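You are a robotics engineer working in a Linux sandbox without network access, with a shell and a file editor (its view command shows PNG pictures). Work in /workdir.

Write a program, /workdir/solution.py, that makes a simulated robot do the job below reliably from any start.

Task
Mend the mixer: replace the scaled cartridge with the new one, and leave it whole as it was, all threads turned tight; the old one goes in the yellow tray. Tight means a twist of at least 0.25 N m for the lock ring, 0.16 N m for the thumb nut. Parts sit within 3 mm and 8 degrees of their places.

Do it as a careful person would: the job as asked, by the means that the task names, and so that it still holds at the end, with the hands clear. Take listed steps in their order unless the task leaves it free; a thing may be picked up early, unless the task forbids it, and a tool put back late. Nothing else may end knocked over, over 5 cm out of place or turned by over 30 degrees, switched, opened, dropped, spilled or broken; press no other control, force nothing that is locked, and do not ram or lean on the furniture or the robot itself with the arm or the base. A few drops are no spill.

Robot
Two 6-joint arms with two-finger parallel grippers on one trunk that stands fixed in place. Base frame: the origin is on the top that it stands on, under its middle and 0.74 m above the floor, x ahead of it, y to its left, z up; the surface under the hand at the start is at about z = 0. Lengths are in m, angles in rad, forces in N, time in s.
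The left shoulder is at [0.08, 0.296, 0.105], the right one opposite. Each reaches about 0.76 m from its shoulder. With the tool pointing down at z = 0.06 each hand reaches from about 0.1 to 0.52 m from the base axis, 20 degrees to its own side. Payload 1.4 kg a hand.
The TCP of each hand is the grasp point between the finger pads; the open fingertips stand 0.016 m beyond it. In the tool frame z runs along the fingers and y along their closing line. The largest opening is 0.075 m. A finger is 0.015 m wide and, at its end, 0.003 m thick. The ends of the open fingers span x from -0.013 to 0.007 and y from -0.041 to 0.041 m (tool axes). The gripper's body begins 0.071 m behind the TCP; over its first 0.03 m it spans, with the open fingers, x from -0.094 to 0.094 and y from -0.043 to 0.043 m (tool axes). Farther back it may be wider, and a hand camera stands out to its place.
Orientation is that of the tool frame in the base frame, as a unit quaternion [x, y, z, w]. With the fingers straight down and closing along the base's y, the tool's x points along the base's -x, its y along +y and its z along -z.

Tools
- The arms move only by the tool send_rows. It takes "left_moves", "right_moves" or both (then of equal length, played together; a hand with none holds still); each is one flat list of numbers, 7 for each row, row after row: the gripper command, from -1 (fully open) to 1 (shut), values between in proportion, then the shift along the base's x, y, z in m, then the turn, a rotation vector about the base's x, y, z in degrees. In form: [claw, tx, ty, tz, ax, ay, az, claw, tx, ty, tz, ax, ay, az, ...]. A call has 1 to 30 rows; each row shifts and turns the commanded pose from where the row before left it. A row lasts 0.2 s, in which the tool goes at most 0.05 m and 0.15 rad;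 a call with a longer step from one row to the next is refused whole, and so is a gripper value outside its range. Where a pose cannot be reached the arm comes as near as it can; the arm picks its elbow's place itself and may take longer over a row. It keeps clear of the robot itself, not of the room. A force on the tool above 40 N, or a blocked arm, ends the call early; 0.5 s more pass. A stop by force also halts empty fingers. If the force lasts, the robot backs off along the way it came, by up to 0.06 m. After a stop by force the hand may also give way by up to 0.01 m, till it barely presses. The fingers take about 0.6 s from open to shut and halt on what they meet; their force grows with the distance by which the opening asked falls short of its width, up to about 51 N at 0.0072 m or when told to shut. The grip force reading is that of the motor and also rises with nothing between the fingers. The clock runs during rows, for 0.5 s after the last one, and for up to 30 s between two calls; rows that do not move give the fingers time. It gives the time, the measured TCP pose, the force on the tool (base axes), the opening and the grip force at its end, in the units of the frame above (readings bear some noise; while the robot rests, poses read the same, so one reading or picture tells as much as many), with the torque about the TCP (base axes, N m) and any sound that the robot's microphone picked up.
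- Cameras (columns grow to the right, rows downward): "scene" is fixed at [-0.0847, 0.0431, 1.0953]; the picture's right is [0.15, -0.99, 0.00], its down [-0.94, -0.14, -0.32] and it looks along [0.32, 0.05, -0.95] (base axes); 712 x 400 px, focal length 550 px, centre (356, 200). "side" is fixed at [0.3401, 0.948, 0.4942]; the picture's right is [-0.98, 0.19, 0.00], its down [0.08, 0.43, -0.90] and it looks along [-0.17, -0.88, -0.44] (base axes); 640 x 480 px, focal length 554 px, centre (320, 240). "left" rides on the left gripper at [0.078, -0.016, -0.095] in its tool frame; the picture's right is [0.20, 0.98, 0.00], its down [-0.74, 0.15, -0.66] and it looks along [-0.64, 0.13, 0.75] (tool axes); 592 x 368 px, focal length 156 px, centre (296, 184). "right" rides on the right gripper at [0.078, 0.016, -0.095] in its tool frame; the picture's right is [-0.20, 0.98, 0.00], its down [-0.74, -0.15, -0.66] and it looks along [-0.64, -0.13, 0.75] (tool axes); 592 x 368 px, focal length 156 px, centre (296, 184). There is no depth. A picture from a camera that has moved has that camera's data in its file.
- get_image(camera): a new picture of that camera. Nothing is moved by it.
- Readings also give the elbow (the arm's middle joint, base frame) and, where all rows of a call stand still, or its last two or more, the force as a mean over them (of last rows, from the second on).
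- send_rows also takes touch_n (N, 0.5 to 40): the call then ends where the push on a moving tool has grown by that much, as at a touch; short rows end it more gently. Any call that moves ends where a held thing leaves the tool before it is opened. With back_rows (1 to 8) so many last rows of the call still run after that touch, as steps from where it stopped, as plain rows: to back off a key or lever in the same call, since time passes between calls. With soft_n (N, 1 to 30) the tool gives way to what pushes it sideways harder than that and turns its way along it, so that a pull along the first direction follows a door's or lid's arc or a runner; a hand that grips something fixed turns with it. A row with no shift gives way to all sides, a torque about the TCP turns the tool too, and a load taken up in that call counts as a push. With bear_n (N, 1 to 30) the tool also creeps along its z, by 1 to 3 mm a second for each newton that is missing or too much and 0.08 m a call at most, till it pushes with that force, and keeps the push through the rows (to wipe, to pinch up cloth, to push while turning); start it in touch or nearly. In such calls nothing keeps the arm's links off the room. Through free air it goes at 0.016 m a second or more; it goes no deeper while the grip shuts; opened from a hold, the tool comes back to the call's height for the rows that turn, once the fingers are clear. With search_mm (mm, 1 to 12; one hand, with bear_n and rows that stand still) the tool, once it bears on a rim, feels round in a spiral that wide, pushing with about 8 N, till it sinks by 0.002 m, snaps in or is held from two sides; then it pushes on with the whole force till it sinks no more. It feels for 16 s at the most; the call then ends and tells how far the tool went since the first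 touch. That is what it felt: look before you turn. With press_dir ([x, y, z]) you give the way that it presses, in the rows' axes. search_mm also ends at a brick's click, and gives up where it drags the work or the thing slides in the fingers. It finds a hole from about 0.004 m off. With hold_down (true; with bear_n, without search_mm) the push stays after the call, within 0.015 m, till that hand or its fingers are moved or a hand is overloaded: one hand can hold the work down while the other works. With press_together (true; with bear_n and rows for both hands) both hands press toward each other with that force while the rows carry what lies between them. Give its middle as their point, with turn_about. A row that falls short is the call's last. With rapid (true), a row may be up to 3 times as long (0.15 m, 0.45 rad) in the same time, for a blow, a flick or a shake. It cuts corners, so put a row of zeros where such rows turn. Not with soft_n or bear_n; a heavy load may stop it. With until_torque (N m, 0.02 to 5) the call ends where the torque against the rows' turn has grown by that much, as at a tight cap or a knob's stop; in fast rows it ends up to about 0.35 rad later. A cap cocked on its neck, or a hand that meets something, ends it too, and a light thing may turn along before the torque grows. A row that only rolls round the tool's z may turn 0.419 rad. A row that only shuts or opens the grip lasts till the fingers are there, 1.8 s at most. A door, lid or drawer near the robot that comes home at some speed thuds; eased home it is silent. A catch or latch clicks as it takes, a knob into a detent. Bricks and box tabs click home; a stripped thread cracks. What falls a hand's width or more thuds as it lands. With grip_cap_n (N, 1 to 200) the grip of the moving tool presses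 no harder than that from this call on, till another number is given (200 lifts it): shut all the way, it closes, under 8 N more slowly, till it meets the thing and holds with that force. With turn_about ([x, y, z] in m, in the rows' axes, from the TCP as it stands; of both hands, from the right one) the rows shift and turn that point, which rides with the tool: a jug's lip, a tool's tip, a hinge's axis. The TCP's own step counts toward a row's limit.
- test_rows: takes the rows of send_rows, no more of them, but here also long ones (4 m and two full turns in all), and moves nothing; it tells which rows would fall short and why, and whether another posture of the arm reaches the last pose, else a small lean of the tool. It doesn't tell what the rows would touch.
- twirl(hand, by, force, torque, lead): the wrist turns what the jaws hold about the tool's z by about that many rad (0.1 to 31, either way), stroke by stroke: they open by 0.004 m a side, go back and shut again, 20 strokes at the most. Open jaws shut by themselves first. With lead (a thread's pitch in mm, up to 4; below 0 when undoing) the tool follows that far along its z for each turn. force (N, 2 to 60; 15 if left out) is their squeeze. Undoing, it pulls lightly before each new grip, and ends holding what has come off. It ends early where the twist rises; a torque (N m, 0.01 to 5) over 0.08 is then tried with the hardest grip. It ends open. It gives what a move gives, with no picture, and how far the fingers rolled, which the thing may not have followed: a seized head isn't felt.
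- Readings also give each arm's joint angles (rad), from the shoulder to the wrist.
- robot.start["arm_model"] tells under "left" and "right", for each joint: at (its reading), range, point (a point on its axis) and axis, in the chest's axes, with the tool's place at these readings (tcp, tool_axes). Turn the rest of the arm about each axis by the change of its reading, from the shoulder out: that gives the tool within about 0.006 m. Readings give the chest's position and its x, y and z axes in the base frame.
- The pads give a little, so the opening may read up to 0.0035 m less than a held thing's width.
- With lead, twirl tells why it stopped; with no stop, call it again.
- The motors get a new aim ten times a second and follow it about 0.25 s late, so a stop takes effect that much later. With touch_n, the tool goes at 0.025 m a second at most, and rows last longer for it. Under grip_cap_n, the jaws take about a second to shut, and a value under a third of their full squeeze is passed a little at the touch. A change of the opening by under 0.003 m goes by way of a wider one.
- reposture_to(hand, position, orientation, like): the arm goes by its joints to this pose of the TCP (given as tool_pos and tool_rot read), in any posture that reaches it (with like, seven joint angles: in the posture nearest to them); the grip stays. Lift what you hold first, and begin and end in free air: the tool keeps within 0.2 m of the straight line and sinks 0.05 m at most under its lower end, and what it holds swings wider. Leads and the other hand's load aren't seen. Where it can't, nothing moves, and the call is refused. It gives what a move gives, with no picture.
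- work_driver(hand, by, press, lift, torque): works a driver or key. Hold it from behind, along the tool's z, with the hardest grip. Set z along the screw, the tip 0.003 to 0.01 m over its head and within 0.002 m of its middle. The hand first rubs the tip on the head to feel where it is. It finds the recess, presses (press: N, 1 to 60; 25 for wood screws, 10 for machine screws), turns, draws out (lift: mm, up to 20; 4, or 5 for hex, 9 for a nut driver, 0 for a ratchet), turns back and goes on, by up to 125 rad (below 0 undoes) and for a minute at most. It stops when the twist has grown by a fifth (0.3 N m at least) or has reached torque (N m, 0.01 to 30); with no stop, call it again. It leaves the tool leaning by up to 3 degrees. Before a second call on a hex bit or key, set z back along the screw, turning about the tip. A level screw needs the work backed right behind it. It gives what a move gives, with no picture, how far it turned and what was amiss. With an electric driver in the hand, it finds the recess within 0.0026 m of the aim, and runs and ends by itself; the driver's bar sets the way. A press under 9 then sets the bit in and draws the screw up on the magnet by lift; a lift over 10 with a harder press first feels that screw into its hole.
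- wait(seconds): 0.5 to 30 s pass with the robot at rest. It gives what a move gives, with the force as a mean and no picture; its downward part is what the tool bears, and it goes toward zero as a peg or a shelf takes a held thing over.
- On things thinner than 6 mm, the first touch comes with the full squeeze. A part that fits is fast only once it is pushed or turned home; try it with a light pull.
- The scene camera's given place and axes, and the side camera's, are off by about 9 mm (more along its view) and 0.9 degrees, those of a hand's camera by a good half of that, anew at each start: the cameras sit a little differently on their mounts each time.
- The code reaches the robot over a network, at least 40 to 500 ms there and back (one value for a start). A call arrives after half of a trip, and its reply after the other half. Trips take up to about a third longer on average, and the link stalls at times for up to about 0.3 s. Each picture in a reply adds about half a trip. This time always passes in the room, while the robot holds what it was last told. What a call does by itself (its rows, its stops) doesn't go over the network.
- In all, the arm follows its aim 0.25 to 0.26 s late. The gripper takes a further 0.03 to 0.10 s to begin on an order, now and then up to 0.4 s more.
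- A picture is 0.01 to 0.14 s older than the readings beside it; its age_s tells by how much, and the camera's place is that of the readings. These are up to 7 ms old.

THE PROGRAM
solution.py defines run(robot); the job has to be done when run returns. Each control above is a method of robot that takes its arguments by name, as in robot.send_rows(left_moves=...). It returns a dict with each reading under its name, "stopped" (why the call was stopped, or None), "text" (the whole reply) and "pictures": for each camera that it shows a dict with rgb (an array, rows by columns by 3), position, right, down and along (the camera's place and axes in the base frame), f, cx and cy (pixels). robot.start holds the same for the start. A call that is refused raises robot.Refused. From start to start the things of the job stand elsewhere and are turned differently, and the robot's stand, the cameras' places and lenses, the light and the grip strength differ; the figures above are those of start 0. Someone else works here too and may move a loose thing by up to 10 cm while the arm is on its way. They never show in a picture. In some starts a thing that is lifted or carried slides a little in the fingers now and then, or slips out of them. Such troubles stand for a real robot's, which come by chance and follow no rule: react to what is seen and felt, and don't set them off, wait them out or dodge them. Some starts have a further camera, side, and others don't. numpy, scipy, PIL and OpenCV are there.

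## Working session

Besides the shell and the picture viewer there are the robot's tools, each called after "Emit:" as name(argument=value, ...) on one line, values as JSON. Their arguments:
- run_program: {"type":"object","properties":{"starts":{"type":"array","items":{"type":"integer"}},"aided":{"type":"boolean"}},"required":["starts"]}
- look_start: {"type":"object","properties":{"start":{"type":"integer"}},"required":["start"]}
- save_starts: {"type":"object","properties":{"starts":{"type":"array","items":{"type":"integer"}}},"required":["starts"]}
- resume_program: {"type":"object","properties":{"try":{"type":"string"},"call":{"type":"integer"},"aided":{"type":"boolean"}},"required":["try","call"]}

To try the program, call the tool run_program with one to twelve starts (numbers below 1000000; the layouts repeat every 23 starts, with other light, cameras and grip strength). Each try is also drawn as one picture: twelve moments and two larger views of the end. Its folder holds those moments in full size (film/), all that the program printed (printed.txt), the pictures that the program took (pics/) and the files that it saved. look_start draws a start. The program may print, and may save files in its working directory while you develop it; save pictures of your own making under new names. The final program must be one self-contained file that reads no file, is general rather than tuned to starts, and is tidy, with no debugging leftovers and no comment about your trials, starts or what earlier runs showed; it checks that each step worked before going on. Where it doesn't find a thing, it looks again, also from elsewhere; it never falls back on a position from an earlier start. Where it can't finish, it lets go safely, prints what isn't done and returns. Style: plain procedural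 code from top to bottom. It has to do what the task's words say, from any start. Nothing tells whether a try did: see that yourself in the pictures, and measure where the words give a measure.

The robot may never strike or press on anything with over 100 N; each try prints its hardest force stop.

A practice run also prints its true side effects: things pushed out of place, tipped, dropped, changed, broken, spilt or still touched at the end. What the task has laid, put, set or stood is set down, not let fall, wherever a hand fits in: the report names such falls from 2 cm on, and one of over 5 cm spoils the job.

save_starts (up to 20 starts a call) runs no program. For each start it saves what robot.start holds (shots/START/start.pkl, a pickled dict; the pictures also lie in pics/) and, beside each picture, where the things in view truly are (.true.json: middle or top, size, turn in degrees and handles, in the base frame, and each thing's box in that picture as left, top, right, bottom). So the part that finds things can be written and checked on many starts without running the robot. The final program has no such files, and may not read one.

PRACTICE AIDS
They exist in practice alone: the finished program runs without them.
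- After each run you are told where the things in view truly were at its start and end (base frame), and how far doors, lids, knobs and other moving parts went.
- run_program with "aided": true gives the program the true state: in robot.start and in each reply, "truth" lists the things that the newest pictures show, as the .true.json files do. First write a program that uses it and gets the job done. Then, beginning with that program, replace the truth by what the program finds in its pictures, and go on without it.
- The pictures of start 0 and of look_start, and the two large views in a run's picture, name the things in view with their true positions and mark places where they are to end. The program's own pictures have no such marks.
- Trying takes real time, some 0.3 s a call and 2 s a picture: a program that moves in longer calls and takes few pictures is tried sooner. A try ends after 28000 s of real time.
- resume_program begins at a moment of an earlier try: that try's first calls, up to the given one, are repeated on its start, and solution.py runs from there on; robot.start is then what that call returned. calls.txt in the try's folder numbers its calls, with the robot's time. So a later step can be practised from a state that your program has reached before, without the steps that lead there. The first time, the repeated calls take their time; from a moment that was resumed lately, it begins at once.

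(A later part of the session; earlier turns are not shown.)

```bash
cd /workdir && cat src/1_arm.py src/2_see.py
```

```text
"""Replace the cartridge of a mixer tap, using the left arm and its camera.

The arm is soft and its readings are off, so its errors are estimated from the outline of the
mixer's base plate, its aim leads it by the joints' friction, and every contact is made by pressing
gently until the hand stops sinking. Lengths are in m, angles in rad.
"""
from contextlib import suppress
from itertools import product
from types import SimpleNamespace

import cv2
import numpy as np
from scipy.ndimage import gaussian_filter1d
from scipy.optimize import least_squares
from scipy.spatial import ConvexHull
from scipy.spatial.transform import Rotation

deg = np.radians
UP = np.array([0., 0., 1.])
JOINTS = [0, 1, 3, 4, 5, 6]          # the entries of a joint reading that are real joints
FINGERTIP = np.array([0., 0., .014])  # from the TCP; "the hand" always means this point
FULL_OPENING = .075
FULL_GRIP = 200
LEAN = deg(13)                       # the wrist reaches above the mixer only with the tool leaning
STRAIGHTEST = .55                    # the elbow's reading at the longest reach that is used
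FRICTION = np.array([.004, .0145, .015, .012, .009, .009])   # how far each joint stops short of its aim
SAG = np.array([0, .0023, .003, .0012, 0, 0])                # and how far it hangs
TRAVEL_HEIGHT = .19
TRAVEL_RADIUS = .26

# What is estimated: offsets of joints 2 to 6, tilt of the arm's foot (2), its height, the mixer's
# x, y and turn, and the play of each joint at the moment of the newest picture.
LASTING = 11
ESTIMATE_START = np.r_[.008, .008, -.04, 0, 0, 0, -.022, -.002, np.zeros(9)]
ESTIMATE_SPREAD = np.r_[.012, .012, .03, .02, .06, .008, .01, .004, .015, .015, .1,
                        .003, .001, .001, .002, .002, .002]

now = SimpleNamespace()              # everything known about the arm and the work


class Stuck(Exception):
    """A step cannot be done."""


class Mishap(Stuck):
    """A step went wrong in a way that allows another try."""


# ---------------------------------------------------------------- geometry

def turn(vector):
    return Rotation.from_rotvec(vector).as_matrix()


def turn_vector(matrix):
    return Rotation.from_matrix(matrix).as_rotvec()


def spin(yaw):
    return turn(UP * yaw)


def tool_axes(yaw, lean=LEAN):
    """Fingers down, leaning outward along the heading `yaw` and closing across it."""
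    return spin(yaw) @ turn([0, -lean, 0]) @ np.diag([-1., 1., -1.])


def heading(axes):
    return np.arctan2(-axes[0, 1], axes[1, 1])


def wrap(angle):
    return (angle + np.pi) % (2 * np.pi) - np.pi


def at_height(point, z):
    return np.array([point[0], point[1], z])


def around_arm(radius, azimuth, z):
    return now.foot + [radius * np.cos(azimuth), radius * np.sin(azimuth), z]


def azimuth_of(point):
    return np.arctan2(point[1] - now.foot[1], point[0] - now.foot[0])


def apart(a, b):
    return np.hypot(a[0] - b[0], a[1] - b[1])


def nearest_rotation(matrix):
    u, _, vt = np.linalg.svd(np.array(matrix, float))
    return u @ vt


# ---------------------------------------------------------------- kinematics

def read_model(start):
    model, chest = start["arm_model"]["left"], np.array(start["chest position"])
    axes = np.array(model["axis"])[JOINTS]
    now.joint_axes = axes / np.linalg.norm(axes, axis=1, keepdims=True)
    now.joint_points = np.array(model["point"])[JOINTS] + chest
    now.home = np.array(model["at"])[JOINTS]
    now.home_pose = np.array(model["tcp"]) + chest, nearest_rotation(model["tool_axes"]).T
    now.limits = np.array(model["range"])[JOINTS].T
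    now.foot = at_height(now.joint_points[0], 0)


def forward(q):
    """Position, axes and Jacobian of the TCP as the robot itself reckons them."""
    rotation, shift, axes, points = np.eye(3), np.zeros(3), [], []
    for axis, point, step in zip(now.joint_axes, now.joint_points,
                                 turn(now.joint_axes * (q - now.home)[:, None])):
        axes.append(rotation @ axis)
        points.append(rotation @ point + shift)
        rotation = rotation @ step
        shift = points[-1] - rotation @ point
    tcp = rotation @ now.home_pose[0] + shift
    jacobian = np.hstack([np.cross(axes, tcp - np.array(points)), axes]).T
    return tcp, rotation @ now.home_pose[1], jacobian


def inverse(position, axes, q):
    q = np.array(q, float)
    for _ in range(60):
        p, r, jacobian = forward(q)
        error = np.r_[position - p, turn_vector(axes @ r.T)]
        if np.abs(error).max() < 1e-6:
            break
        step = np.linalg.solve(jacobian.T @ jacobian + 1e-6 * np.eye(6), jacobian.T @ error)
        q += step * min(1, .4 / np.abs(step).max())
    q[5] = wrap(q[5])
    return q


def arm_errors(estimate):
    return np.r_[0, estimate[:5]] + estimate[LASTING:], turn([estimate[5], estimate[6], 0]), UP * estimate[7]


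def hand(q=None, estimate=None):
    """Where the fingertips truly are, and the tool's axes."""
    offsets, tilt, rise = arm_errors(now.estimate if estimate is None else estimate)
    p, r, _ = forward((now.q if q is None else q) + offsets)
    return tilt @ (p + r @ FINGERTIP - now.foot) + now.foot + rise, tilt @ r


def joints_for(position, axes, q=None):
    """Joint readings that put the hand there. Where the arm cannot, the tool leans outward more."""
    if q is None:
        q = now.home + np.r_[azimuth_of(now.home_pose[0]) - azimuth_of(position), np.zeros(5)]
    offsets, tilt, rise = arm_errors(now.estimate)
    position, axes, q = tilt.T @ (position - now.foot - rise) + now.foot, tilt.T @ axes, q + offsets
    across = spin(azimuth_of(position))[:, 1]
    for _ in range(25):
        found = inverse(position - axes @ FINGERTIP, axes, q)
        if found[2] < STRAIGHTEST or np.linalg.norm(forward(found)[0] + axes @ FINGERTIP - position) > 1e-4:
            more = .04
        else:
            q, more = found, .55 * (found[3] - offsets[3] - (now.limits[1, 3] - .05))
        if more < 5e-5:
            break
        axes = turn(-more * across) @ axes
    return q - offsets


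def reachable(position, axes):
    q = joints_for(position, axes)
    p, r = hand(q)
    return (np.all(q > now.limits[0] + .02) and np.all(q < now.limits[1] - .02)
            and np.linalg.norm(p - position) < .001 and np.linalg.norm(turn_vector(r @ axes.T)) < deg(1))


# ---------------------------------------------------------------- motion

def note_reading(reply):
    now.reading = reply
    now.q = inverse(np.array(reply["left_tool_pos"]), Rotation.from_quat(reply["left_tool_rot"]).as_matrix(),
                    np.array(reply["left_joint angles"])[JOINTS])


def opening():
    return now.reading["left_gripper_width"]


def twist():
    return now.reading["left_ft_torque"][2]


def reposture(side, position, axes, **options):
    note_reading(now.robot.reposture_to(hand=side, position=[float(v) for v in position],
                                        orientation=Rotation.from_matrix(axes).as_quat().tolist(), **options))


def check_hold():
    """Notice from the opening that the held part has slipped out, or that a cartridge hangs by its spindle."""
    if now.held and opening() < now.held.width - .004:
        part, (p, r) = now.held.part, hand()
        if opening() > .002 and part in (OLD, NEW) and not part.form.tilt:
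            now.held.width = opening()
            now.held.position -= r.T @ UP * (top(part.form.solid) - part.form.grip[2])
            raise Mishap(f"the {part.name} slid in the fingers")
        now.held, part.place = None, (at_height(p, 0), spin(heading(r)))
        raise Mishap(f"the {part.name} slipped out of the fingers")


def send(rows, **options):
    """Play rows. True if all of them were played."""
    for first in range(0, len(rows), 30):
        note_reading(now.robot.send_rows(left_moves=np.ravel(rows[first:first + 30]).tolist(),
                                         grip_cap_n=now.squeeze, **options))
        now.heard += now.reading["text"]
        if now.reading["stopped"] or "out of reach" in now.reading["text"]:
            now.aim = now.q
            return False
    return True


def leading(goal, start, lead):
    """How far the aim has to lead each joint that is to move. The shoulder's load grows with the reach."""
    load = np.r_[1, apart(forward(goal)[0], now.foot) / .3, 1, 1, 1, 1]
    return np.where(np.abs(goal - start) > 7e-4, (np.sign(goal - start) * FRICTION - SAG) * load, lead)


def within_limits(q, margin=.006):
    return np.clip(q, now.limits[0] + margin, now.limits[1] - margin)


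def settle(q):
    """Go to joint readings close by. This sets the aim absolutely, whereas rows only shift it."""
    aim = within_limits(q + leading(q, now.q, np.clip(now.aim - now.q, -.7 * FRICTION, .7 * FRICTION)), .03)
    try:
        reposture("left", *forward(aim)[:2], like=np.insert(aim, 2, 0).tolist())
    except now.robot.Refused:
        follow([q])
        return
    now.aim = now.q if now.reading["stopped"] else aim
    check_hold()


def follow(path):
    """Go through joint readings; a plain number in the path is an opening for the fingers."""
    rows, aim, at = [], now.aim, now.q
    lead = aim - at
    for item in path:
        if np.isscalar(item):
            rows += [[now.claw] + [0] * 6] * bool(rows)
            now.claw = float(np.clip(1 - 2 * item / FULL_OPENING, -1, 1))
            rows.append([now.claw] + [0] * 6)
            continue
        lead, at = leading(item, at, lead), np.where(np.abs(item - at) > 7e-4, item, at)
        goal = within_limits(at + lead)
        (p0, r0, _), (p1, r1, _) = forward(aim), forward(goal)
        shift, rotation = p1 - p0, turn_vector(r1 @ r0.T)
        count = int(max(np.linalg.norm(shift) / .049, np.linalg.norm(rotation) / .149)) + 1
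        rows += [[now.claw, *shift / count, *np.degrees(rotation) / count]] * count
        aim = goal
    now.aim = aim
    done = send(rows + [[now.claw] + [0] * 6])
    check_hold()
    return done


def through(poses, q=None):
    path = [now.q if q is None else q]
    for position, axes in poses:
        path.append(joints_for(position, axes, path[-1]))
    return path[1:]


def straight(position, axes, step):
    p, r = hand()
    rotation = turn_vector(axes @ r.T)
    count = int(max(np.linalg.norm(position - p) / step, np.linalg.norm(rotation) / .1)) + 1
    return through((p + (position - p) * t, turn(rotation * t) @ r) for t in np.arange(1, count + 1) / count)


def arc(position, first, last):
    """The hand's path for turning about the upright through `position` between two headings."""
    count = int(abs(last - first) / .125) + 1
    return through((position, tool_axes(yaw)) for yaw in np.linspace(first, last, count + 1)[1:])


def sweep(first, last):
    """An even path between two joint readings."""
    count = int(np.linalg.norm(last - first) / .125) + 1
    return list(np.linspace(first, last, count + 1)[1:])


def go(position, axes, step=.02):
    return follow(straight(position, axes, step))


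def nudge(position, axes, tries=1):
    for _ in range(tries):
        settle(joints_for(position, axes, now.q))
        if np.linalg.norm(hand()[0] - position) < .002:
            break


def grip(width, squeeze=FULL_GRIP):
    now.squeeze = squeeze
    follow([width])


def rise(height=TRAVEL_HEIGHT):
    p, r = hand()
    if p[2] < height - .01 and not go(at_height(p, height), r, .012):
        raise Stuck("the hand is caught")


def travel(position, axes):
    """Go over everything on the table to a pose, coming down to it from above."""
    now.estimate[LASTING:] = 0
    for _ in range(2):
        rise()
        above = at_height(position, max(TRAVEL_HEIGHT, position[2]))
        stops = [now.q, joints_for(above, axes)]
        azimuths = azimuth_of(hand()[0]), azimuth_of(position)
        if max(azimuths) > 0 and min(azimuths) < deg(55) and abs(azimuths[1] - azimuths[0]) > deg(25):
            inner = sorted(np.clip(deg([0, 50]), min(azimuths), max(azimuths)), key=lambda a: abs(a - azimuths[0]))
            stops[1:1] = [joints_for(around_arm(TRAVEL_RADIUS, a, above[2]), tool_axes(a)) for a in inner]
        path = [q for first, last in zip(stops, stops[1:]) for q in sweep(first, last)]
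        heights = np.linspace(above[2], position[2], int((above[2] - position[2]) / .025) + 2)[1:]
        if follow(path + through(((at_height(position, z), axes) for z in heights), stops[-1])):
            return nudge(position, axes)
        relax()
    raise Mishap("the arm cannot get to " + str(np.round(position, 2)))


def swivel(position, axes):
    """Turn the wrist at the present height, the way that it can turn, then sink to a pose."""
    last = joints_for(at_height(position, max(position[2], hand()[0][2])), axes)
    follow(sweep(now.q, last) + through([(position, axes)], last))


def press_down(position, axes, lowest=-.02, push=.0065):
    """Sink along the upright through `position` until something stops the hand, which then presses
    with about 1 N for each mm of `push`. False if nothing did above the height `lowest`."""
    while hand()[0][2] > lowest:
        before = hand()[0][2]
        go(at_height(position, before - push), axes, .005)
        if before - hand()[0][2] < .002:
            return True
    return False


def relax():
    """Stay in place and stop pressing."""
    now.aim = now.q
    settle(now.q)


# ---------------------------------------------------------------- shapes
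# A shape is a list of convex pieces, each given by points on it.

def lathe(*profile, count=40):
    a = np.arange(count) * 2 * np.pi / count
    return np.vstack([np.c_[r * np.cos(a), r * np.sin(a), np.full(count, z)] for r, z in profile])


def box(xs, ys, zs, rounding=0):
    corners = np.array([[x, y, z] for x in np.add(xs, [rounding, -rounding])
                        for y in np.add(ys, [rounding, -rounding]) for z in np.add(zs, [rounding, -rounding])])
    if not rounding:
        return corners
    ball = lathe(*[(np.cos(e), np.sin(e)) for e in np.linspace(-np.pi / 2, np.pi / 2, 13)], count=16)
    return (corners[:, None] + rounding * ball).reshape(-1, 3)


def placed(shape, position, axes):
    return [piece @ axes.T + position for piece in shape]


def top(shape):
    return np.vstack(shape)[:, 2].max()


def middle_of(shape):
    return (np.vstack(shape).min(0) + np.vstack(shape).max(0)) / 2


def fingers(width):
    """Both fingers in the hand's frame."""
    levels = [box((-.0048, .0071), (-.0001, .0027), (-.001, -.001)),
              box((-.0274, .0068), (.0006, .0075), (-.027, -.027)),
              box((-.0545, .007), (.0027, .0197), (-.057, -.057))]
    return [(np.vstack(levels[k:k + 2]) + [0, width / 2, 0]) * [1, side, 1] for side in (1, -1) for k in (0, 1)]


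PAD = np.array([0, 0, .004])         # the fingertips, from the middle of a grip
PALM = box((-.058, .04), (-.094, .094), (-.13, -.078))
CAMERA_PLACE = np.array([.078, -.016, -.1091])
CAMERA_AXES = turn(deg([-34.335, -27.945, 74.696]))
TABLE = [box((-.06, .7), (-.3, .79), (0, 0))]
TRUNK = [lathe((.065, 0), (.065, .03), (.05, .13), count=12), lathe((.04, 0), (.04, 1), count=12)]
< truncated lines 397-469 >
...e):
    x, y, yaw = (now.estimate if estimate is None else estimate)[8:LASTING]
    return np.array([x, y, 0]), spin(yaw)


def on_plate(estimate=None):
    fitted = [piece + UP * part.seat for part in now.fitted for piece in part.form.solid]
    return placed(ON_PLATE + fitted, *mixer(estimate))


def in_hand():
    """All that rides on the hand, in its frame."""
    held = placed(now.held.part.form.solid, now.held.position, now.held.axes) if now.held else []
    return fingers(opening()) + [PALM] + held


# ---------------------------------------------------------------- colours
# Pictures are divided by the table's colour, which takes out exposure and colour cast.

def hues(rgb):
    r, g, b = np.moveaxis(np.log(np.maximum(rgb, 0) + .1), -1, 0)
    return r - g, b - g, rgb[..., 1]


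def balanced(rgb):
    rgb = np.asarray(rgb, np.float32)
    small = cv2.blur(rgb, (5, 5))[::4, ::4].reshape(-1, 3)
    greenness = small[:, 1] / (small[:, 0] + 15)
    table = np.median(small[greenness >= np.percentile(greenness, 85)], axis=0)
    table = np.median(small[coloured(small / table, "table")], axis=0)
    return rgb / table


def coloured(rgb, colour):
    red, blue, light = hues(rgb)
    if colour == "table":
        return (np.abs(red) < .13) & (np.abs(blue) < .2)
    if colour == "any":
        return ~coloured(rgb, "table")
    if colour == "white":
        return (red > .1) & (red < .5) & (blue > .03) & (blue < .45) & (light > 1.15)
    if colour == "dark":
        return (red > .05) & (light < .85)
    if colour == "tan":
        return (red > .2) & (blue < .1)
    if colour == "chrome":
        return (red > .13) & (red < .7) & (blue > -.35)
    if colour == "reddish":
        return red > .13
    if colour == "red":
        return (red > .65) & (red + blue > .35)
    if colour == "blue":
        return (blue > .4) & (blue - red > .4)
    return (blue < -.4) & (red > .1) & (red + blue < .35)


def edge_strength(slope, colour):
    """How strongly a change of the channels speaks for leaving the colour."""
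    if colour in ("any", "chrome", "reddish", "red"):
        return np.linalg.norm(slope, axis=-1)
    return slope @ {"white": [-.5, 0, -.5], "dark": [.3, .6, .1], "blue": [0, .7, -.7],
                    "yellow": [-.6, 0, .6]}[colour]


# ---------------------------------------------------------------- cameras

def take_picture():
    picture = now.robot.get_image(camera="left")["pictures"]["left"]
    return SimpleNamespace(rgb=balanced(picture["rgb"]), f=picture["f"],
                           centre=np.array([picture["cx"], picture["cy"]]) - .5)


def view_from(picture, position, axes, hidden, mount=None):
    """A picture with the camera's place for a pose of the hand, and the shapes that block its view."""
    mount = now.mount if mount is None else mount
    return SimpleNamespace(rgb=picture.rgb, f=picture.f, centre=picture.centre,
                           position=position + axes @ (CAMERA_PLACE + mount[:3]),
                           axes=axes @ turn(mount[3:]) @ CAMERA_AXES, hidden=hidden)


def look(hidden=()):
    return view_from(take_picture(), *hand(), placed(in_hand(), *hand()) + list(hidden))


def blinkered(view, shape):
    """The view without what a shape covers."""
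    return SimpleNamespace(**{**vars(view), "hidden": view.hidden + shape})


def project(view, points):
    local = (points - view.position) @ view.axes
    return view.f * local[..., :2] / np.maximum(local[..., 2:], 1e-3) + view.centre


def in_front(view, piece):
    """A convex piece without what lies behind the camera."""
    depth = ((piece - view.position) @ view.axes[:, 2:]) - .01
    ahead = depth[:, 0] > 0
    share = depth[ahead, None] / (depth[ahead, None] - depth[~ahead])
    return np.vstack([piece[ahead], (piece[ahead, None] * (1 - share) + piece[~ahead] * share).reshape(-1, 3)])


def cover(view, shape, margin=0):
    """Mask of the pixels that a shape covers."""
    mask = np.zeros(view.rgb.shape[:2], np.uint8)
    for piece in shape:
        pixels = np.round(project(view, in_front(view, piece)) * 8).astype(np.int32)
        if len(pixels):
            cv2.fillConvexPoly(mask, cv2.convexHull(pixels), 1, shift=3)
    return cv2.dilate(mask, disc(margin))


def sample(image, pixels, method=cv2.INTER_LINEAR):
    pixels = np.atleast_3d(pixels.T).T.astype(np.float32)
    return cv2.remap(image, pixels[..., 0], pixels[..., 1], method)


# ---------------------------------------------------------------- maps of the table

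CELL = .002
GRID = np.stack(np.meshgrid(np.arange(-.2, .75, CELL), np.arange(-.4, .95, CELL), [0.], indexing="ij"), -1)[:, :, 0]


def cells(points):
    """The row and column of GRID under points."""
    index = np.round((points - GRID[0, 0])[..., :2] / CELL).astype(int)
    return tuple(np.moveaxis(np.clip(index, 0, np.subtract(GRID.shape[:2], 1)), -1, 0))


def distances(point):
    return np.linalg.norm((GRID - point)[..., :2], axis=2)


def disc(radius):
    return cv2.getStructuringElement(cv2.MORPH_ELLIPSE, (2 * radius + 1,) * 2)


def colour_map(view, colour, points):
    """For each of the points: 1 if the picture shows the colour there, 0 if not, and 0.5 if it is not seen."""
    mask = (coloured(view.rgb, colour) - .5) * (cover(view, view.hidden, 2) == 0)
    return sample(mask.astype(np.float32), project(view, points)) + .5


def relief(shape):
    """The height of a shape over each cell of GRID, and -1 beside it."""
    heights = np.full(GRID.shape[:2], -1, np.float32)
    for piece in sorted(shape, key=lambda piece: piece[:, 2].max()):
        corners = np.column_stack(cells(piece)[::-1]).astype(np.int32)
        cv2.fillConvexPoly(heights, cv2.convexHull(corners), float(piece[:, 2].max()))
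    return heights


def likeness(own, foreign, shape):
    """For each cell, how well one map is filled under the shape and the other empty around it (up to 1)."""
    half = int(np.abs(np.vstack(shape)[:, :2]).max() / CELL) + 9
    inside = np.uint8(relief(placed(shape, GRID[half, half], np.eye(3)))[:2 * half + 1, :2 * half + 1] > -1)
    around = cv2.dilate(inside, disc(7)) - cv2.dilate(inside, disc(3))
    return cv2.filter2D(own, -1, inside / inside.sum()) - cv2.filter2D(foreign, -1, around / around.sum())


def peaks(scores, count):
    """The best few (score, place on the table, index of the map) in several maps of scores."""
    best, which = np.max(scores, 0), np.argmax(scores, 0)
    for _ in range(count):
        cell = np.unravel_index(best.argmax(), best.shape)
        yield best[cell], GRID[cell], which[cell]
        cv2.circle(best, (int(cell[1]), int(cell[0])), 10, -9, -1)


# ---------------------------------------------------------------- comparing forms with pictures
# Both are drawn with 1 mm cells on the level plane through the part's middle.

FINE = .001


def resting(form, position, yaw):
    """The pose of a part that rests on the table; the handle tips onto its lever."""
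    return position + UP * form.solid[0][:, 0].max() * np.sin(form.slope), spin(yaw) @ turn([0, -form.slope, 0])


def shadow(shape, eye, half):
    """What a shape around the origin covers of the plane, seen from an eye."""
    mask = np.zeros((2 * half + 1,) * 2, np.float32)
    for piece in filter(len, shape):
        spots = (eye + (piece - eye) * eye[2] / (eye[2] - piece[:, 2:]))[:, 1::-1] / FINE + half
        cv2.fillConvexPoly(mask, cv2.convexHull(np.int32(spots * 8)), 1, shift=3)
    return mask


def bright_side(piece, eye, mouth):
    """Chrome looks like the table where it mirrors it. This is the rest of a piece, with its open end."""
    hull, sight = ConvexHull(piece), -eye / np.linalg.norm(eye)
    normals = hull.equations[:, :3]
    facing = normals @ sight
    bright = (sight[2] - 2 * facing * normals[:, 2] > -.15) | (normals @ mouth > .99)
    return piece[np.unique(hull.simplices[bright & (facing < 0)])]


def portrait(part, form, eye, position, axes, half):
    """Where a part shows its colour, and the area around it in which nothing else should."""
    shape = shown = placed(form.solid, position, axes)
    if part.colour == "chrome":
        mouth = axes @ turn([0, form.tilt, 0]) @ -UP * bool(form.hole)
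        shown = [bright_side(piece, eye, mouth) for piece in shape]
    return (shadow(shown, eye, half) * (1 - shadow(placed(form.hole, position, axes), eye, half)),
            cv2.dilate(shadow(shape, eye, half), disc(12)))


def sign_shown(form, view, position, axes):
    """How much the form's telling spot stands out from what lies around it."""
    spot, mix = form.sign
    rings = lathe(*[(radius, 0) for radius in (.001, .002, .003, .005, .007)], count=12) + spot
    values = (sample(view.rgb, project(view, rings @ axes.T + position)) @ mix).reshape(5, 12)
    return values[:5 if form.oblong else 3].max() - np.median(values[3:])


def compare(part, form, views, near, reach=40):
    """Find the place and turn near a point at which a form agrees best with some pictures (score: up to 1)."""
    lift, tipped = resting(form, np.zeros(3), 0)
    middle = middle_of(placed(form.solid, lift, tipped))
    half = int(1.3 * np.linalg.norm(np.vstack(form.solid) - middle, axis=1).max() / FINE) + 12
    centre, steps = at_height(near, middle[2]), np.arange(-half - reach, half + reach + 1) * FINE
    patch = centre + np.stack(np.meshgrid(steps, steps, [0.], indexing="ij"), -1)[:, :, 0]
    maps = [cv2.morphologyEx(colour_map(view, part.colour, patch), cv2.MORPH_CLOSE, disc(3)) ** 2 for view in views]
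    options = []
    for yaw in deg(np.arange(0, 360, 10)) if form.oblong else [0]:
        scores, places = [], []
        for view, seen in zip(views, maps):
            shown, around = portrait(part, form, view.position - centre, spin(yaw) @ (lift - middle),
                                     spin(yaw) @ tipped, half)
            overlap = 2 * cv2.matchTemplate(seen, shown, cv2.TM_CCORR)
            _, score, _, (j, i) = cv2.minMaxLoc(overlap / (shown.sum() + cv2.matchTemplate(seen, around, cv2.TM_CCORR)))
            places.append(centre + FINE * np.array([i - reach, j - reach, 0]) - spin(yaw) @ middle)
            scores.append(score)
        options.append((np.mean(scores), yaw, places))
    score, yaw, places = max(options, key=lambda option: option[0])
    if form.sign:
        contrast = np.mean([sign_shown(form, view, *resting(form, place, yaw)) for view, place in zip(views, places)])
        score += np.clip(.3 * (contrast - .35), -.05, .05)
    return SimpleNamespace(form=form, score=score, x=np.r_[np.mean(places, 0), yaw, 0],
                           covariance=np.diag([.01, .01, .004, .15 if form.oblong else 1e-4, .015]) ** 2)


def recognise(part, forms, views, near):
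    return max((compare(part, form, views, near) for form in forms), key=lambda fit: fit.score)


# ---------------------------------------------------------------- fitting outlines

def outline(view, shape):
    """Visible spots on a shape's outline: each lies between two of its points and has a normal."""
    height, width = view.rgb.shape[:2]
    pixels = [project(view, piece) for piece in shape]
    hulls = [cv2.convexHull(p.astype(np.float32), returnPoints=False)[:, 0] for p in pixels]
    sides = [np.roll(p[h], -1, 0) - p[h] for p, h in zip(pixels, hulls)]
    lengths = [np.linalg.norm(s, axis=1) + 1e-9 for s in sides]
    normals = [np.c_[s[:, 1], -s[:, 0]] / n[:, None] for s, n in zip(sides, lengths)]
    mask, spots, first = cover(view, view.hidden, 2), [], 0
    for k, hull in enumerate(hulls):
        along = np.r_[0, np.cumsum(lengths[k])]
        marks = np.arange(1e-10, along[-1], max(1.7, along[-1] / 400))
        side = np.searchsorted(along, marks) - 1
        i, j, n = hull[side], np.roll(hull, -1)[side], normals[k][side]
        blend = ((marks - along[side]) / lengths[k][side])[:, None]
        at = project(view, shape[k][i] * (1 - blend) + shape[k][j] * blend)
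        shown = (at > 4).all(1) & (at < [width - 5, height - 5]).all(1)
        shown &= sample(mask, at, cv2.INTER_NEAREST)[0] == 0
        for other in set(range(len(shape))) - {k}:
            reach = (pixels[other][hulls[other]] * normals[other]).sum(1)
            shown &= ((at + n) @ normals[other].T - reach).max(1) > .7
        spots.append([v[shown] for v in (i + first, j + first, blend, n, at)])
        first += len(shape[k])
    return [np.concatenate(column) for column in zip(*spots)]


def match_outline(view, shape, colour, reach):
    """Pair the spots of the outline with edges of the colour up to `reach` pixels from them."""
    i, j, blend, normal, at = outline(view, shape)
    if not len(i):
        return (i, j, blend, normal, at), 0
    steps = np.arange(-reach - 3, reach + 3.01, .25)
    pixels = at[:, None] + steps[:, None] * normal[:, None]
    tangent = np.c_[-normal[:, 1], normal[:, 0]][:, None]
    rgb = sum(sample(view.rgb, pixels + side * tangent, cv2.INTER_CUBIC) for side in (-.7, 0, .7)) / 3
    fall = edge_strength(4 * gaussian_filter1d(rgb, 2., axis=1, order=1), colour)
    inside = coloured(rgb, colour)
    edge = (fall >= np.roll(fall, 1, 1)) & (fall > np.roll(fall, -1, 1)) & np.roll(inside, 7, 1)
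    edge &= np.roll(coloured(rgb, "table") if colour == "white" else ~inside | (colour == "dark"), -10, 1)
    strength = (fall * edge)[:, 12:-12]
    best, rows = strength.argmax(1) + 12, np.arange(len(i))
    before, peak, after = fall[rows, best - 1], fall[rows, best], fall[rows, best + 1]
    offset = steps[best] + .125 * (before - after) / np.minimum(before - 2 * peak + after, -1e-6)
    found = strength.max(1) > .035
    return [v[found] for v in (i, j, blend, normal, at + offset[:, None] * normal)], len(i)


def misfit(view, shape, pairs):
    i, j, blend, normal, edge = pairs
    points = np.vstack(shape)
    return ((project(view, points[i] * (1 - blend) + points[j] * blend) - edge) * normal).sum(1)


def fit_outline(scene, start, covariance, reaches):
    """Adjust the numbers x until shapes fit their pictures; scene(x) lists (view, shape, colour).

    Gives x, its covariance, and the number and share of the visible spots that fit."""
    x, weight = start, np.linalg.inv(np.linalg.cholesky(covariance))
    for reach in reaches:
        matches = [match_outline(*seen, reach) for seen in scene(x)]

        def misfits(x):
            return np.concatenate([misfit(view, shape, m[0]) for (view, shape, _), m in zip(scene(x), matches)])

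        def residuals(x):
            r = misfits(x) / (.3 + .15 * reach)
            return np.r_[1.5 * np.sign(r) * np.sqrt(np.log1p(r * r)), weight @ (x - start)]

        result = least_squares(residuals, x, x_scale=.01, ftol=1e-4)
        x = result.x
    count = int((np.abs(misfits(x)) < 1).sum())
    return SimpleNamespace(x=x, covariance=np.linalg.inv(result.jac.T @ result.jac),
                           count=count, share=count / max(sum(m[1] for m in matches), 1))
```

```bash
cd /workdir && sed -n 1,80p src/2_see.py; sed -n 345,351p src/1_arm.py
```

```text
# ---------------------------------------------------------------- shapes
# A shape is a list of convex pieces, each given by points on it.

def lathe(*profile, count=40):
    a = np.arange(count) * 2 * np.pi / count
    return np.vstack([np.c_[r * np.cos(a), r * np.sin(a), np.full(count, z)] for r, z in profile])


def box(xs, ys, zs, rounding=0):
    corners = np.array([[x, y, z] for x in np.add(xs, [rounding, -rounding])
                        for y in np.add(ys, [rounding, -rounding]) for z in np.add(zs, [rounding, -rounding])])
    if not rounding:
        return corners
    ball = lathe(*[(np.cos(e), np.sin(e)) for e in np.linspace(-np.pi / 2, np.pi / 2, 13)], count=16)
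    return (corners[:, None] + rounding * ball).reshape(-1, 3)


def placed(shape, position, axes):
    return [piece @ axes.T + position for piece in shape]


def top(shape):
    return np.vstack(shape)[:, 2].max()


def middle_of(shape):
    return (np.vstack(shape).min(0) + np.vstack(shape).max(0)) / 2


def fingers(width):
    """Both fingers in the hand's frame."""
    levels = [box((-.0048, .0071), (-.0001, .0027), (-.001, -.001)),
              box((-.0274, .0068), (.0006, .0075), (-.027, -.027)),
              box((-.0545, .007), (.0027, .0197), (-.057, -.057))]
    return [(np.vstack(levels[k:k + 2]) + [0, width / 2, 0]) * [1, side, 1] for side in (1, -1) for k in (0, 1)]


PAD = np.array([0, 0, .004])         # the fingertips, from the middle of a grip
PALM = box((-.058, .04), (-.094, .094), (-.13, -.078))
CAMERA_PLACE = np.array([.078, -.016, -.1091])
CAMERA_AXES = turn(deg([-34.335, -27.945, 74.696]))
TABLE = [box((-.06, .7), (-.3, .79), (0, 0))]
TRUNK = [lathe((.065, 0), (.065, .03), (.05, .13), count=12), lathe((.04, 0), (.04, 1), count=12)]
ARM_BASE = [box((-.05, .05), (-.114, .114), (0, .02)), lathe((.08, 0), (.08, .15), count=12)]

# The mixer, from the foot of its axis, with the spout along -x.
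PLATE = box((-.0498, .0552), (-.085, .085), (.0008, .0228), .0074)
ON_PLATE = [lathe((.030, .018), (.028, .093), (.022, .104)), box((-.1, 0), (-.014, .014), (.05, .082)),
            box((-.013, .013), (-.108, -.088), (0, .004)), box((-.013, .013), (.088, .108), (0, .004))]

# Its parts, each from the foot of its own axis.
BARREL = lathe((.0173, 0), (.0173, .035))
LUG = box((-.02, -.016), (-.002, .002), (.028, .035))
NECK = [lathe((.0129, .035), (.0129, .0403)), lathe((.0097, .04), (.0097, .0563))]
SPINDLE = [box((-.0044, .0044), (-.0044, .0044), (.0563, .0678)), lathe((.0026, .06), (.0026, .0843), count=16)]
CARTRIDGE = [BARREL, LUG] + NECK + SPINDLE
RING_SHAPE, RING_HOLE = [lathe((.0239, 0), (.0239, .0146), (.0226, .016))], [lathe((.0125, .015))]
COLLAR_SHAPE, COLLAR_HOLE = [lathe((.0147, 0), (.0147, .009))], [lathe((.007, .0045))]
DOME_SHAPE, DOME_HOLE = [lathe((.0265, 0), (.0265, .0185), (.0195, .033))], [lathe((.0105, .033))]
HANDLE_SHAPE = [lathe((.016, 0), (.016, .02)), box((-.08, 0), (-.011, .011), (.013, .02))]
DOTS = [lathe((.0029, .02), count=16) + [-.0682, side, 0] for side in (-.004, .004)]
NUT_SHAPE = [lathe((.0122, 0), (.0122, .0137), (.0107, .016))]
TRAY = [box((-.065, .065), (-.05, .05), (.007, .025))]
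DROOP = deg(4)                       # of the handle without its nut


def form(solid, grip, width, gap, tilt=0, hole=(), faces=(), sign=None, slope=0, keyed=False, edge=0):
    """One way for a part to rest, tipped over by `tilt` degrees about its y axis, or onto an edge (1 or -1).

    grip: where the fingertips go; width: what they then read; gap: how far they open for it;
    faces: outlines that pictures show well, with their colours; sign: a spot that tells this form
    from a like one, with the mix of the channels in which it stands out."""
    axes = turn(deg(tilt) * np.array([edge, not edge, 0]))
    lift = -UP * (np.vstack(solid) @ axes.T)[:, 2].min()
    oblong = tilt % 180 > 0 or solid is HANDLE_SHAPE
    return SimpleNamespace(solid=placed(solid, lift, axes), hole=placed(hole, lift, axes), faces=faces, sign=sign,
                           grip=axes @ grip + lift - PAD * bool(tilt), width=width, gap=gap, tilt=deg(tilt),
                           slope=deg(slope), edge=edge, oblong=oblong, keyed=keyed or oblong)
    return False


def relax():
    """Stay in place and stop pressing."""
    now.aim = now.q
    settle(now.q)
```

```bash
cd /workdir && cat src/3_find.py
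```

```text
# ---------------------------------------------------------------- finding the mixer

def station(azimuth, radius=TRAVEL_RADIUS):
    """A pose to look at the table from, clear of everything on it."""
    azimuth = np.clip(azimuth, deg(-58), deg(110))
    return around_arm(radius, azimuth, TRAVEL_HEIGHT), tool_axes(azimuth)


def calibrate_camera():
    """Find how the camera sits on the hand from the outlines of the fingers."""
    shots = []
    for width in (.03, FULL_OPENING):
        grip(width)
        shots.append((take_picture(), opening()))
    roots = [box((-.06, .01), (-.07, .07), (-.07, -.047))]
    fit = fit_outline(lambda x: [(view_from(picture, np.zeros(3), np.eye(3), roots, x), fingers(width), "dark")
                                 for picture, width in shots],
                      np.zeros(6), np.diag([.004] * 3 + [.005] * 3) ** 2, (14, 10, 6, 3, 2, 1.5))
    if fit.share > .5:
        now.mount = fit.x
    return fit.share > .5


def locate(picture=None, reaches=(6, 3, 2, 1.5), share=.4):
    """Improve the estimate of the arm's errors and the mixer's place from the outline of its plate."""
    picture, own = picture or take_picture(), in_hand()

    def scene(x):
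        pose = hand(estimate=x)
        return [(view_from(picture, *pose, placed(own, *pose) + on_plate(x)), placed([PLATE], *mixer(x)), "white")]

    covariance = np.diag(ESTIMATE_SPREAD ** 2)
    covariance[:LASTING, :LASTING] = now.covariance[:LASTING, :LASTING]
    fit = fit_outline(scene, np.r_[now.estimate[:LASTING], np.zeros(6)], covariance, reaches)
    good = fit.count > 40 and fit.share > share
    if good:
        now.estimate, now.covariance = fit.x, fit.covariance
    return good


def spot_mixer():
    """Look for the white plate in one picture."""
    view, yaws = look(), deg(np.arange(-40, 41, 5))
    white = colour_map(view, "white", GRID + UP * top([PLATE]))
    scores = [likeness(white, white, placed([PLATE], np.zeros(3), spin(yaw))) - (distances(now.foot) > .45)
              for yaw in yaws]
    for score, place, which in peaks(scores, 3):
        now.estimate[8:LASTING] = *place[:2], yaws[which]
        if score > .45 and locate(view, (20, 14, 8, 4, 2, 1.5), .7):
            return True
    return False


def find_mixer():
    for azimuth, radius in ((-28, .2), (-5, .26), (-50, .26), (-15, .17), (25, .22)):
        travel(*station(deg(azimuth), radius))
        if spot_mixer():
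            break
    else:
        raise Stuck("the mixer is not to be seen")
    azimuth, seen = azimuth_of(mixer()[0]), 0
    for outward, sideways, roll, lean in ((-.02, 0, 0, 13), (-.04, -.06, 40, 18), (.02, 0, 0, 24),
                                          (-.07, .12, -40, 18), (-.05, 0, 50, 18), (0, 0, -45, 16)):
        travel(mixer()[0] + spin(azimuth) @ [outward, sideways, .2], tool_axes(azimuth + deg(roll), deg(lean)))
        seen += locate(reaches=(10, 6, 3, 2, 1.5))
    if seen < 3:
        raise Stuck("the mixer's plate is not seen well enough")


def bearing(sightings, marks):
    """The turn about its axis at which a part's blue marks fit the pictures, and how they stand out.

    sightings: (view, the part's position)."""
    yaws = deg(np.arange(-180, 180))
    points = marks @ np.swapaxes(turn(UP * yaws[:, None]), 1, 2)
    score = np.zeros(len(yaws))
    for view, position in sightings:
        pixels = project(view, points + position)
        blue = np.maximum(sample(view.rgb, pixels) @ [0, -1.3, 1], 0).mean(1)
        shown = sample(cover(view, view.hidden, 1), pixels).max(1) == 0
        score += shown * np.maximum(blue - np.maximum(np.roll(blue, 16), np.roll(blue, -16)), 0)
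    score = gaussian_filter1d(score, 3, mode="wrap")
    return yaws[score.argmax()], score.max()


# ---------------------------------------------------------------- finding things on the table

def fixtures():
    bases = [piece + now.foot * [1, side, 1] for piece in ARM_BASE for side in (1, -1)]
    return TRUNK + bases + placed([PLATE[::9]], *mixer()) + on_plate()


def loose_things(but=None):
    shapes = [placed(part.form.solid, *part.place) for part in PARTS if part.place and part is not but]
    return sum(shapes, placed(TRAY, *now.tray) if now.tray else [])


def barred_cells(view, points, known):
    """Where no part is to be sought: off the table, out of reach, and on large or half-seen things."""
    inside, unknown = relief(TABLE) > -1, sample(cover(view, known, 2), project(view, points)) == 0
    strange = np.uint8(inside & unknown & (colour_map(view, "any", points) > .25))
    strange = cv2.morphologyEx(strange, cv2.MORPH_OPEN, disc(2))
    blobs = cv2.connectedComponents(strange)[1]
    return np.isin(blobs, blobs[cv2.erode(strange, disc(20)) > 0]) | ~inside | (distances(now.foot) > .62)


def search(part, forms):
    """Look for a part in one picture, best near its last known place. Gives the best fit, or None."""
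    view, known, body = look(), fixtures() + loose_things(part), part.forms[0].solid[:1]
    points = GRID + UP * .8 * top(body)
    barred, view = barred_cells(view, points, known), blinkered(view, known)
    own = cv2.morphologyEx(np.float32((colour_map(view, part.mark, points) > .6) & ~barred), cv2.MORPH_CLOSE, disc(8))
    doubt = distances(part.place[0]) / 4 if part.place else np.zeros(own.shape)
    scores = likeness(own, colour_map(view, "any", points), body) - doubt
    fits = [recognise(part, forms, [view], place) for score, place, _ in peaks([scores], 3) if score > .1]
    fits = [fit for fit in fits if fit.score > .65]
    return max(fits, key=lambda fit: fit.score - doubt[cells(fit.x[:3])], default=None)


def track(fit, view):
    """Improve x, y, z, turn and apparent size of an upright part from its outline. None if that is not there."""
    def scene(x):
        position, axes = resting(fit.form, x[:3], x[3])
        return [(view, placed(shape, position, axes * (1 + x[4])), colour) for shape, colour in fit.form.faces]

    if not fit.form.faces:
        return fit
    drift = np.diag([.001, .001, .0004, .005 * fit.form.oblong, .003]) ** 2
    better = fit_outline(scene, fit.x, fit.covariance + drift, (6, 4, 2.5, 1.5))
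    better.form = fit.form
    return better if better.share > .2 and better.count > 7 else None


def adopt(part, fit):
    part.form, part.place = fit.form, resting(fit.form, fit.x[:3], fit.x[3])


def find(part, forms):
    """Look for a part from where it should be in view, then from all around, near and far."""
    first = azimuth_of(part.place[0]) if part.place else deg(-55)
    around = sorted(deg([-55, -20, 20, 60, 100]), key=lambda azimuth: abs(azimuth - first))
    for azimuth, radius in [(first, .25), (first + .4, .17), (first - .4, .17), *product(around, (.15, .28))]:
        travel(*station(azimuth, radius))
        fit = search(part, forms)
        if fit:
            return adopt(part, fit)
    raise Mishap(f"the {part.name} is not to be seen")


def close_views(part, forms):
    """Up to three poses of the hand just over a part, which see it from different sides."""
    position, axes = part.place
    yaw, lean, _ = choose_grip(part)
    middle, lean = position + axes @ part.form.grip, np.clip(lean, LEAN, deg(29))
    yaw = azimuth_of(middle) + np.clip(wrap(heading(axes) + yaw - azimuth_of(middle)), -deg(45), deg(45))
    turns = [tool_axes(yaw + side, lean) for side in deg([0, -60, 60])]
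    heights, point = surroundings(part, .012), at_height(middle, max(top(form.solid) for form in forms) + .022)
    while point[2] < TRAVEL_HEIGHT - .02 and not all(clear(point, r, opening(), heights) for r in turns):
        point[2] += .02
    turns = [r for r in turns if clear(point, r, opening(), heights) and reachable(point, r)]
    return [(point, r) for r in turns or [tool_axes(azimuth_of(middle), max(lean, deg(21)))]]


def inspect(part, forms):
    """Find a part and look at it closely. Gives the fit of the best of these forms, or None if it has gone."""
    grip(max(form.gap for form in forms))
    find(part, forms)
    views, part.unsure = [], False
    for pose in close_views(part, forms):
        (swivel if views else travel)(*pose)
        views.append(look(on_plate()))
    others, near = fixtures() + loose_things(part), middle_of(placed(part.form.solid, *part.place))
    fit = recognise(part, forms, [blinkered(view, others) for view in views], near)
    if fit.score < .6:
        return None
    for view in views:
        fit = track(fit, view) or fit
    if fit.form is NEW.forms[0]:
        sightings = [(blinkered(view, placed(NECK + SPINDLE, fit.x[:3], np.eye(3))), (track(fit, view) or fit).x[:3])
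                     for view in views]
        fit.x[3], blueness = bearing(sightings, box((-.0194, -.0184), (-.0008, .0008), (.035, .035)))
        fit.covariance[3, 3], part.unsure = deg(5) ** 2, blueness < .08
    adopt(part, fit)
    return fit


def see_tray():
    """Look for the tray in one picture, and note its place if it is there."""
    yellow, yaws = colour_map(look(on_plate()), "yellow", GRID + middle_of(TRAY)), deg(np.arange(0, 180, 10))
    scores = [likeness(yellow, yellow, placed(TRAY, np.zeros(3), spin(yaw))) - (distances(now.foot) > .72)
              for yaw in yaws]
    score, place, which = next(peaks(scores, 1))
    if score > .45:
        now.tray = place, spin(yaws[which])
    return score > .45


def find_tray():
    for azimuth in deg([-55, -35, -15, 15, 50]):
        travel(*station(azimuth))
        if see_tray():
            return
    raise Stuck("the yellow tray is not to be seen")


def free_spot(footprint, area):
    """A place in an area with room around some points (their x pointing away from the arm)."""
    for azimuth, least in zip(deg([82, 96, 62, 82]), (.028, .028, .028, -1)):
        travel(*station(azimuth))
        free = cv2.medianBlur(np.uint8(colour_map(look(), "table", GRID) > .6), 5)
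        room = cv2.distanceTransform(free * (relief(fixtures() + loose_things()) < 0), cv2.DIST_L2, 5) * CELL
        spots, scores = [around_arm(radius, angle, 0) for radius, angle in area], []
        for spot in spots:
            space = np.minimum(room[cells(footprint @ spin(azimuth_of(spot)).T + spot)], .04)
            scores.append((4 * space.min() + space.mean()) / 5 - .04 * apart(spot, np.mean(spots, 0)))
        if max(scores) > least:
            return spots[np.argmax(scores)]


# ---------------------------------------------------------------- choosing a grip

LEANS = [LEAN, deg(21), deg(29), deg(37)]
UNFIT = 10


def surroundings(part, margin):
    """The height of all that the hand must keep clear of when it goes for a part, grown or shrunk by a margin."""
    resize = cv2.dilate if margin > 0 else cv2.erode
    return resize(relief(fixtures() + loose_things(part)), disc(round(abs(margin) / CELL))) + margin


def clear(position, axes, gap, heights):
    edges = [piece[:8] + (piece[8:] - piece[:8]) * t for piece in fingers(gap) for t in np.linspace(0, 1, 6)]
    body = np.mgrid[-.1:.1:11j, -.06:.06:7j, -.15:-.085:3j].reshape(3, -1).T
    points = np.vstack(edges + [body]) @ axes.T + position
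    return np.all(points[:, 2] > heights[cells(points)])


def lean_for_tray():
    point = now.tray[0] + OLD.forms[0].grip
    return next((lean for lean in LEANS if all(reachable(at_height(point, z), tool_axes(azimuth_of(point), lean))
                                               for z in (point[2], .12))), LEANS[-1])


def awkwardness(part, yaw, lean):
    """How ill a grip, given relative to the part, suits what comes next. UNFIT means that it needs another."""
    if part.form.tilt:
        return 0
    if part is OLD:
        return 0 if lean >= now.tray_lean else UNFIT
    roll = abs(wrap(heading(mixer()[1]) + yaw - azimuth_of(mixer()[0]))) * part.form.keyed
    return roll ** 2 if lean == LEAN and roll < deg(62) else UNFIT


def choose_grip(part):
    """The heading and lean of the hand relative to a part on the table, and the opening of its fingers."""
    form, (position, axes) = part.form, part.place
    point, narrow, costs = position + axes @ form.grip, min(form.width + .013, form.gap), {}
    for cramped, gap, margin in ((0, form.gap, .01), (3, narrow, .004), (14, narrow, 0), (30, narrow, -.006)):
        heights = surroundings(part, margin)
        for yaw, lean in product(deg([0, 180] if form.oblong else np.arange(-180, 180, 10)), LEANS + [0, -LEAN]):
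            r = axes @ tool_axes(yaw, lean)
            if clear(point, r, gap, heights):
                roll = wrap(heading(r) - azimuth_of(point))
                misses = sum(np.linalg.norm(turn_vector(r @ missed.T)) < deg(15) for missed in now.missed)
                costs.setdefault((yaw, lean, gap), roll ** 2 + 2 * abs(lean) + awkwardness(part, yaw, lean)
                                 + cramped + 2 * misses)
    for yaw, lean, gap in sorted(costs, key=costs.get):
        if reachable(point, axes @ tool_axes(yaw, lean)):
            return yaw, lean, gap
    raise Stuck(f"the {part.name} is out of reach")
```

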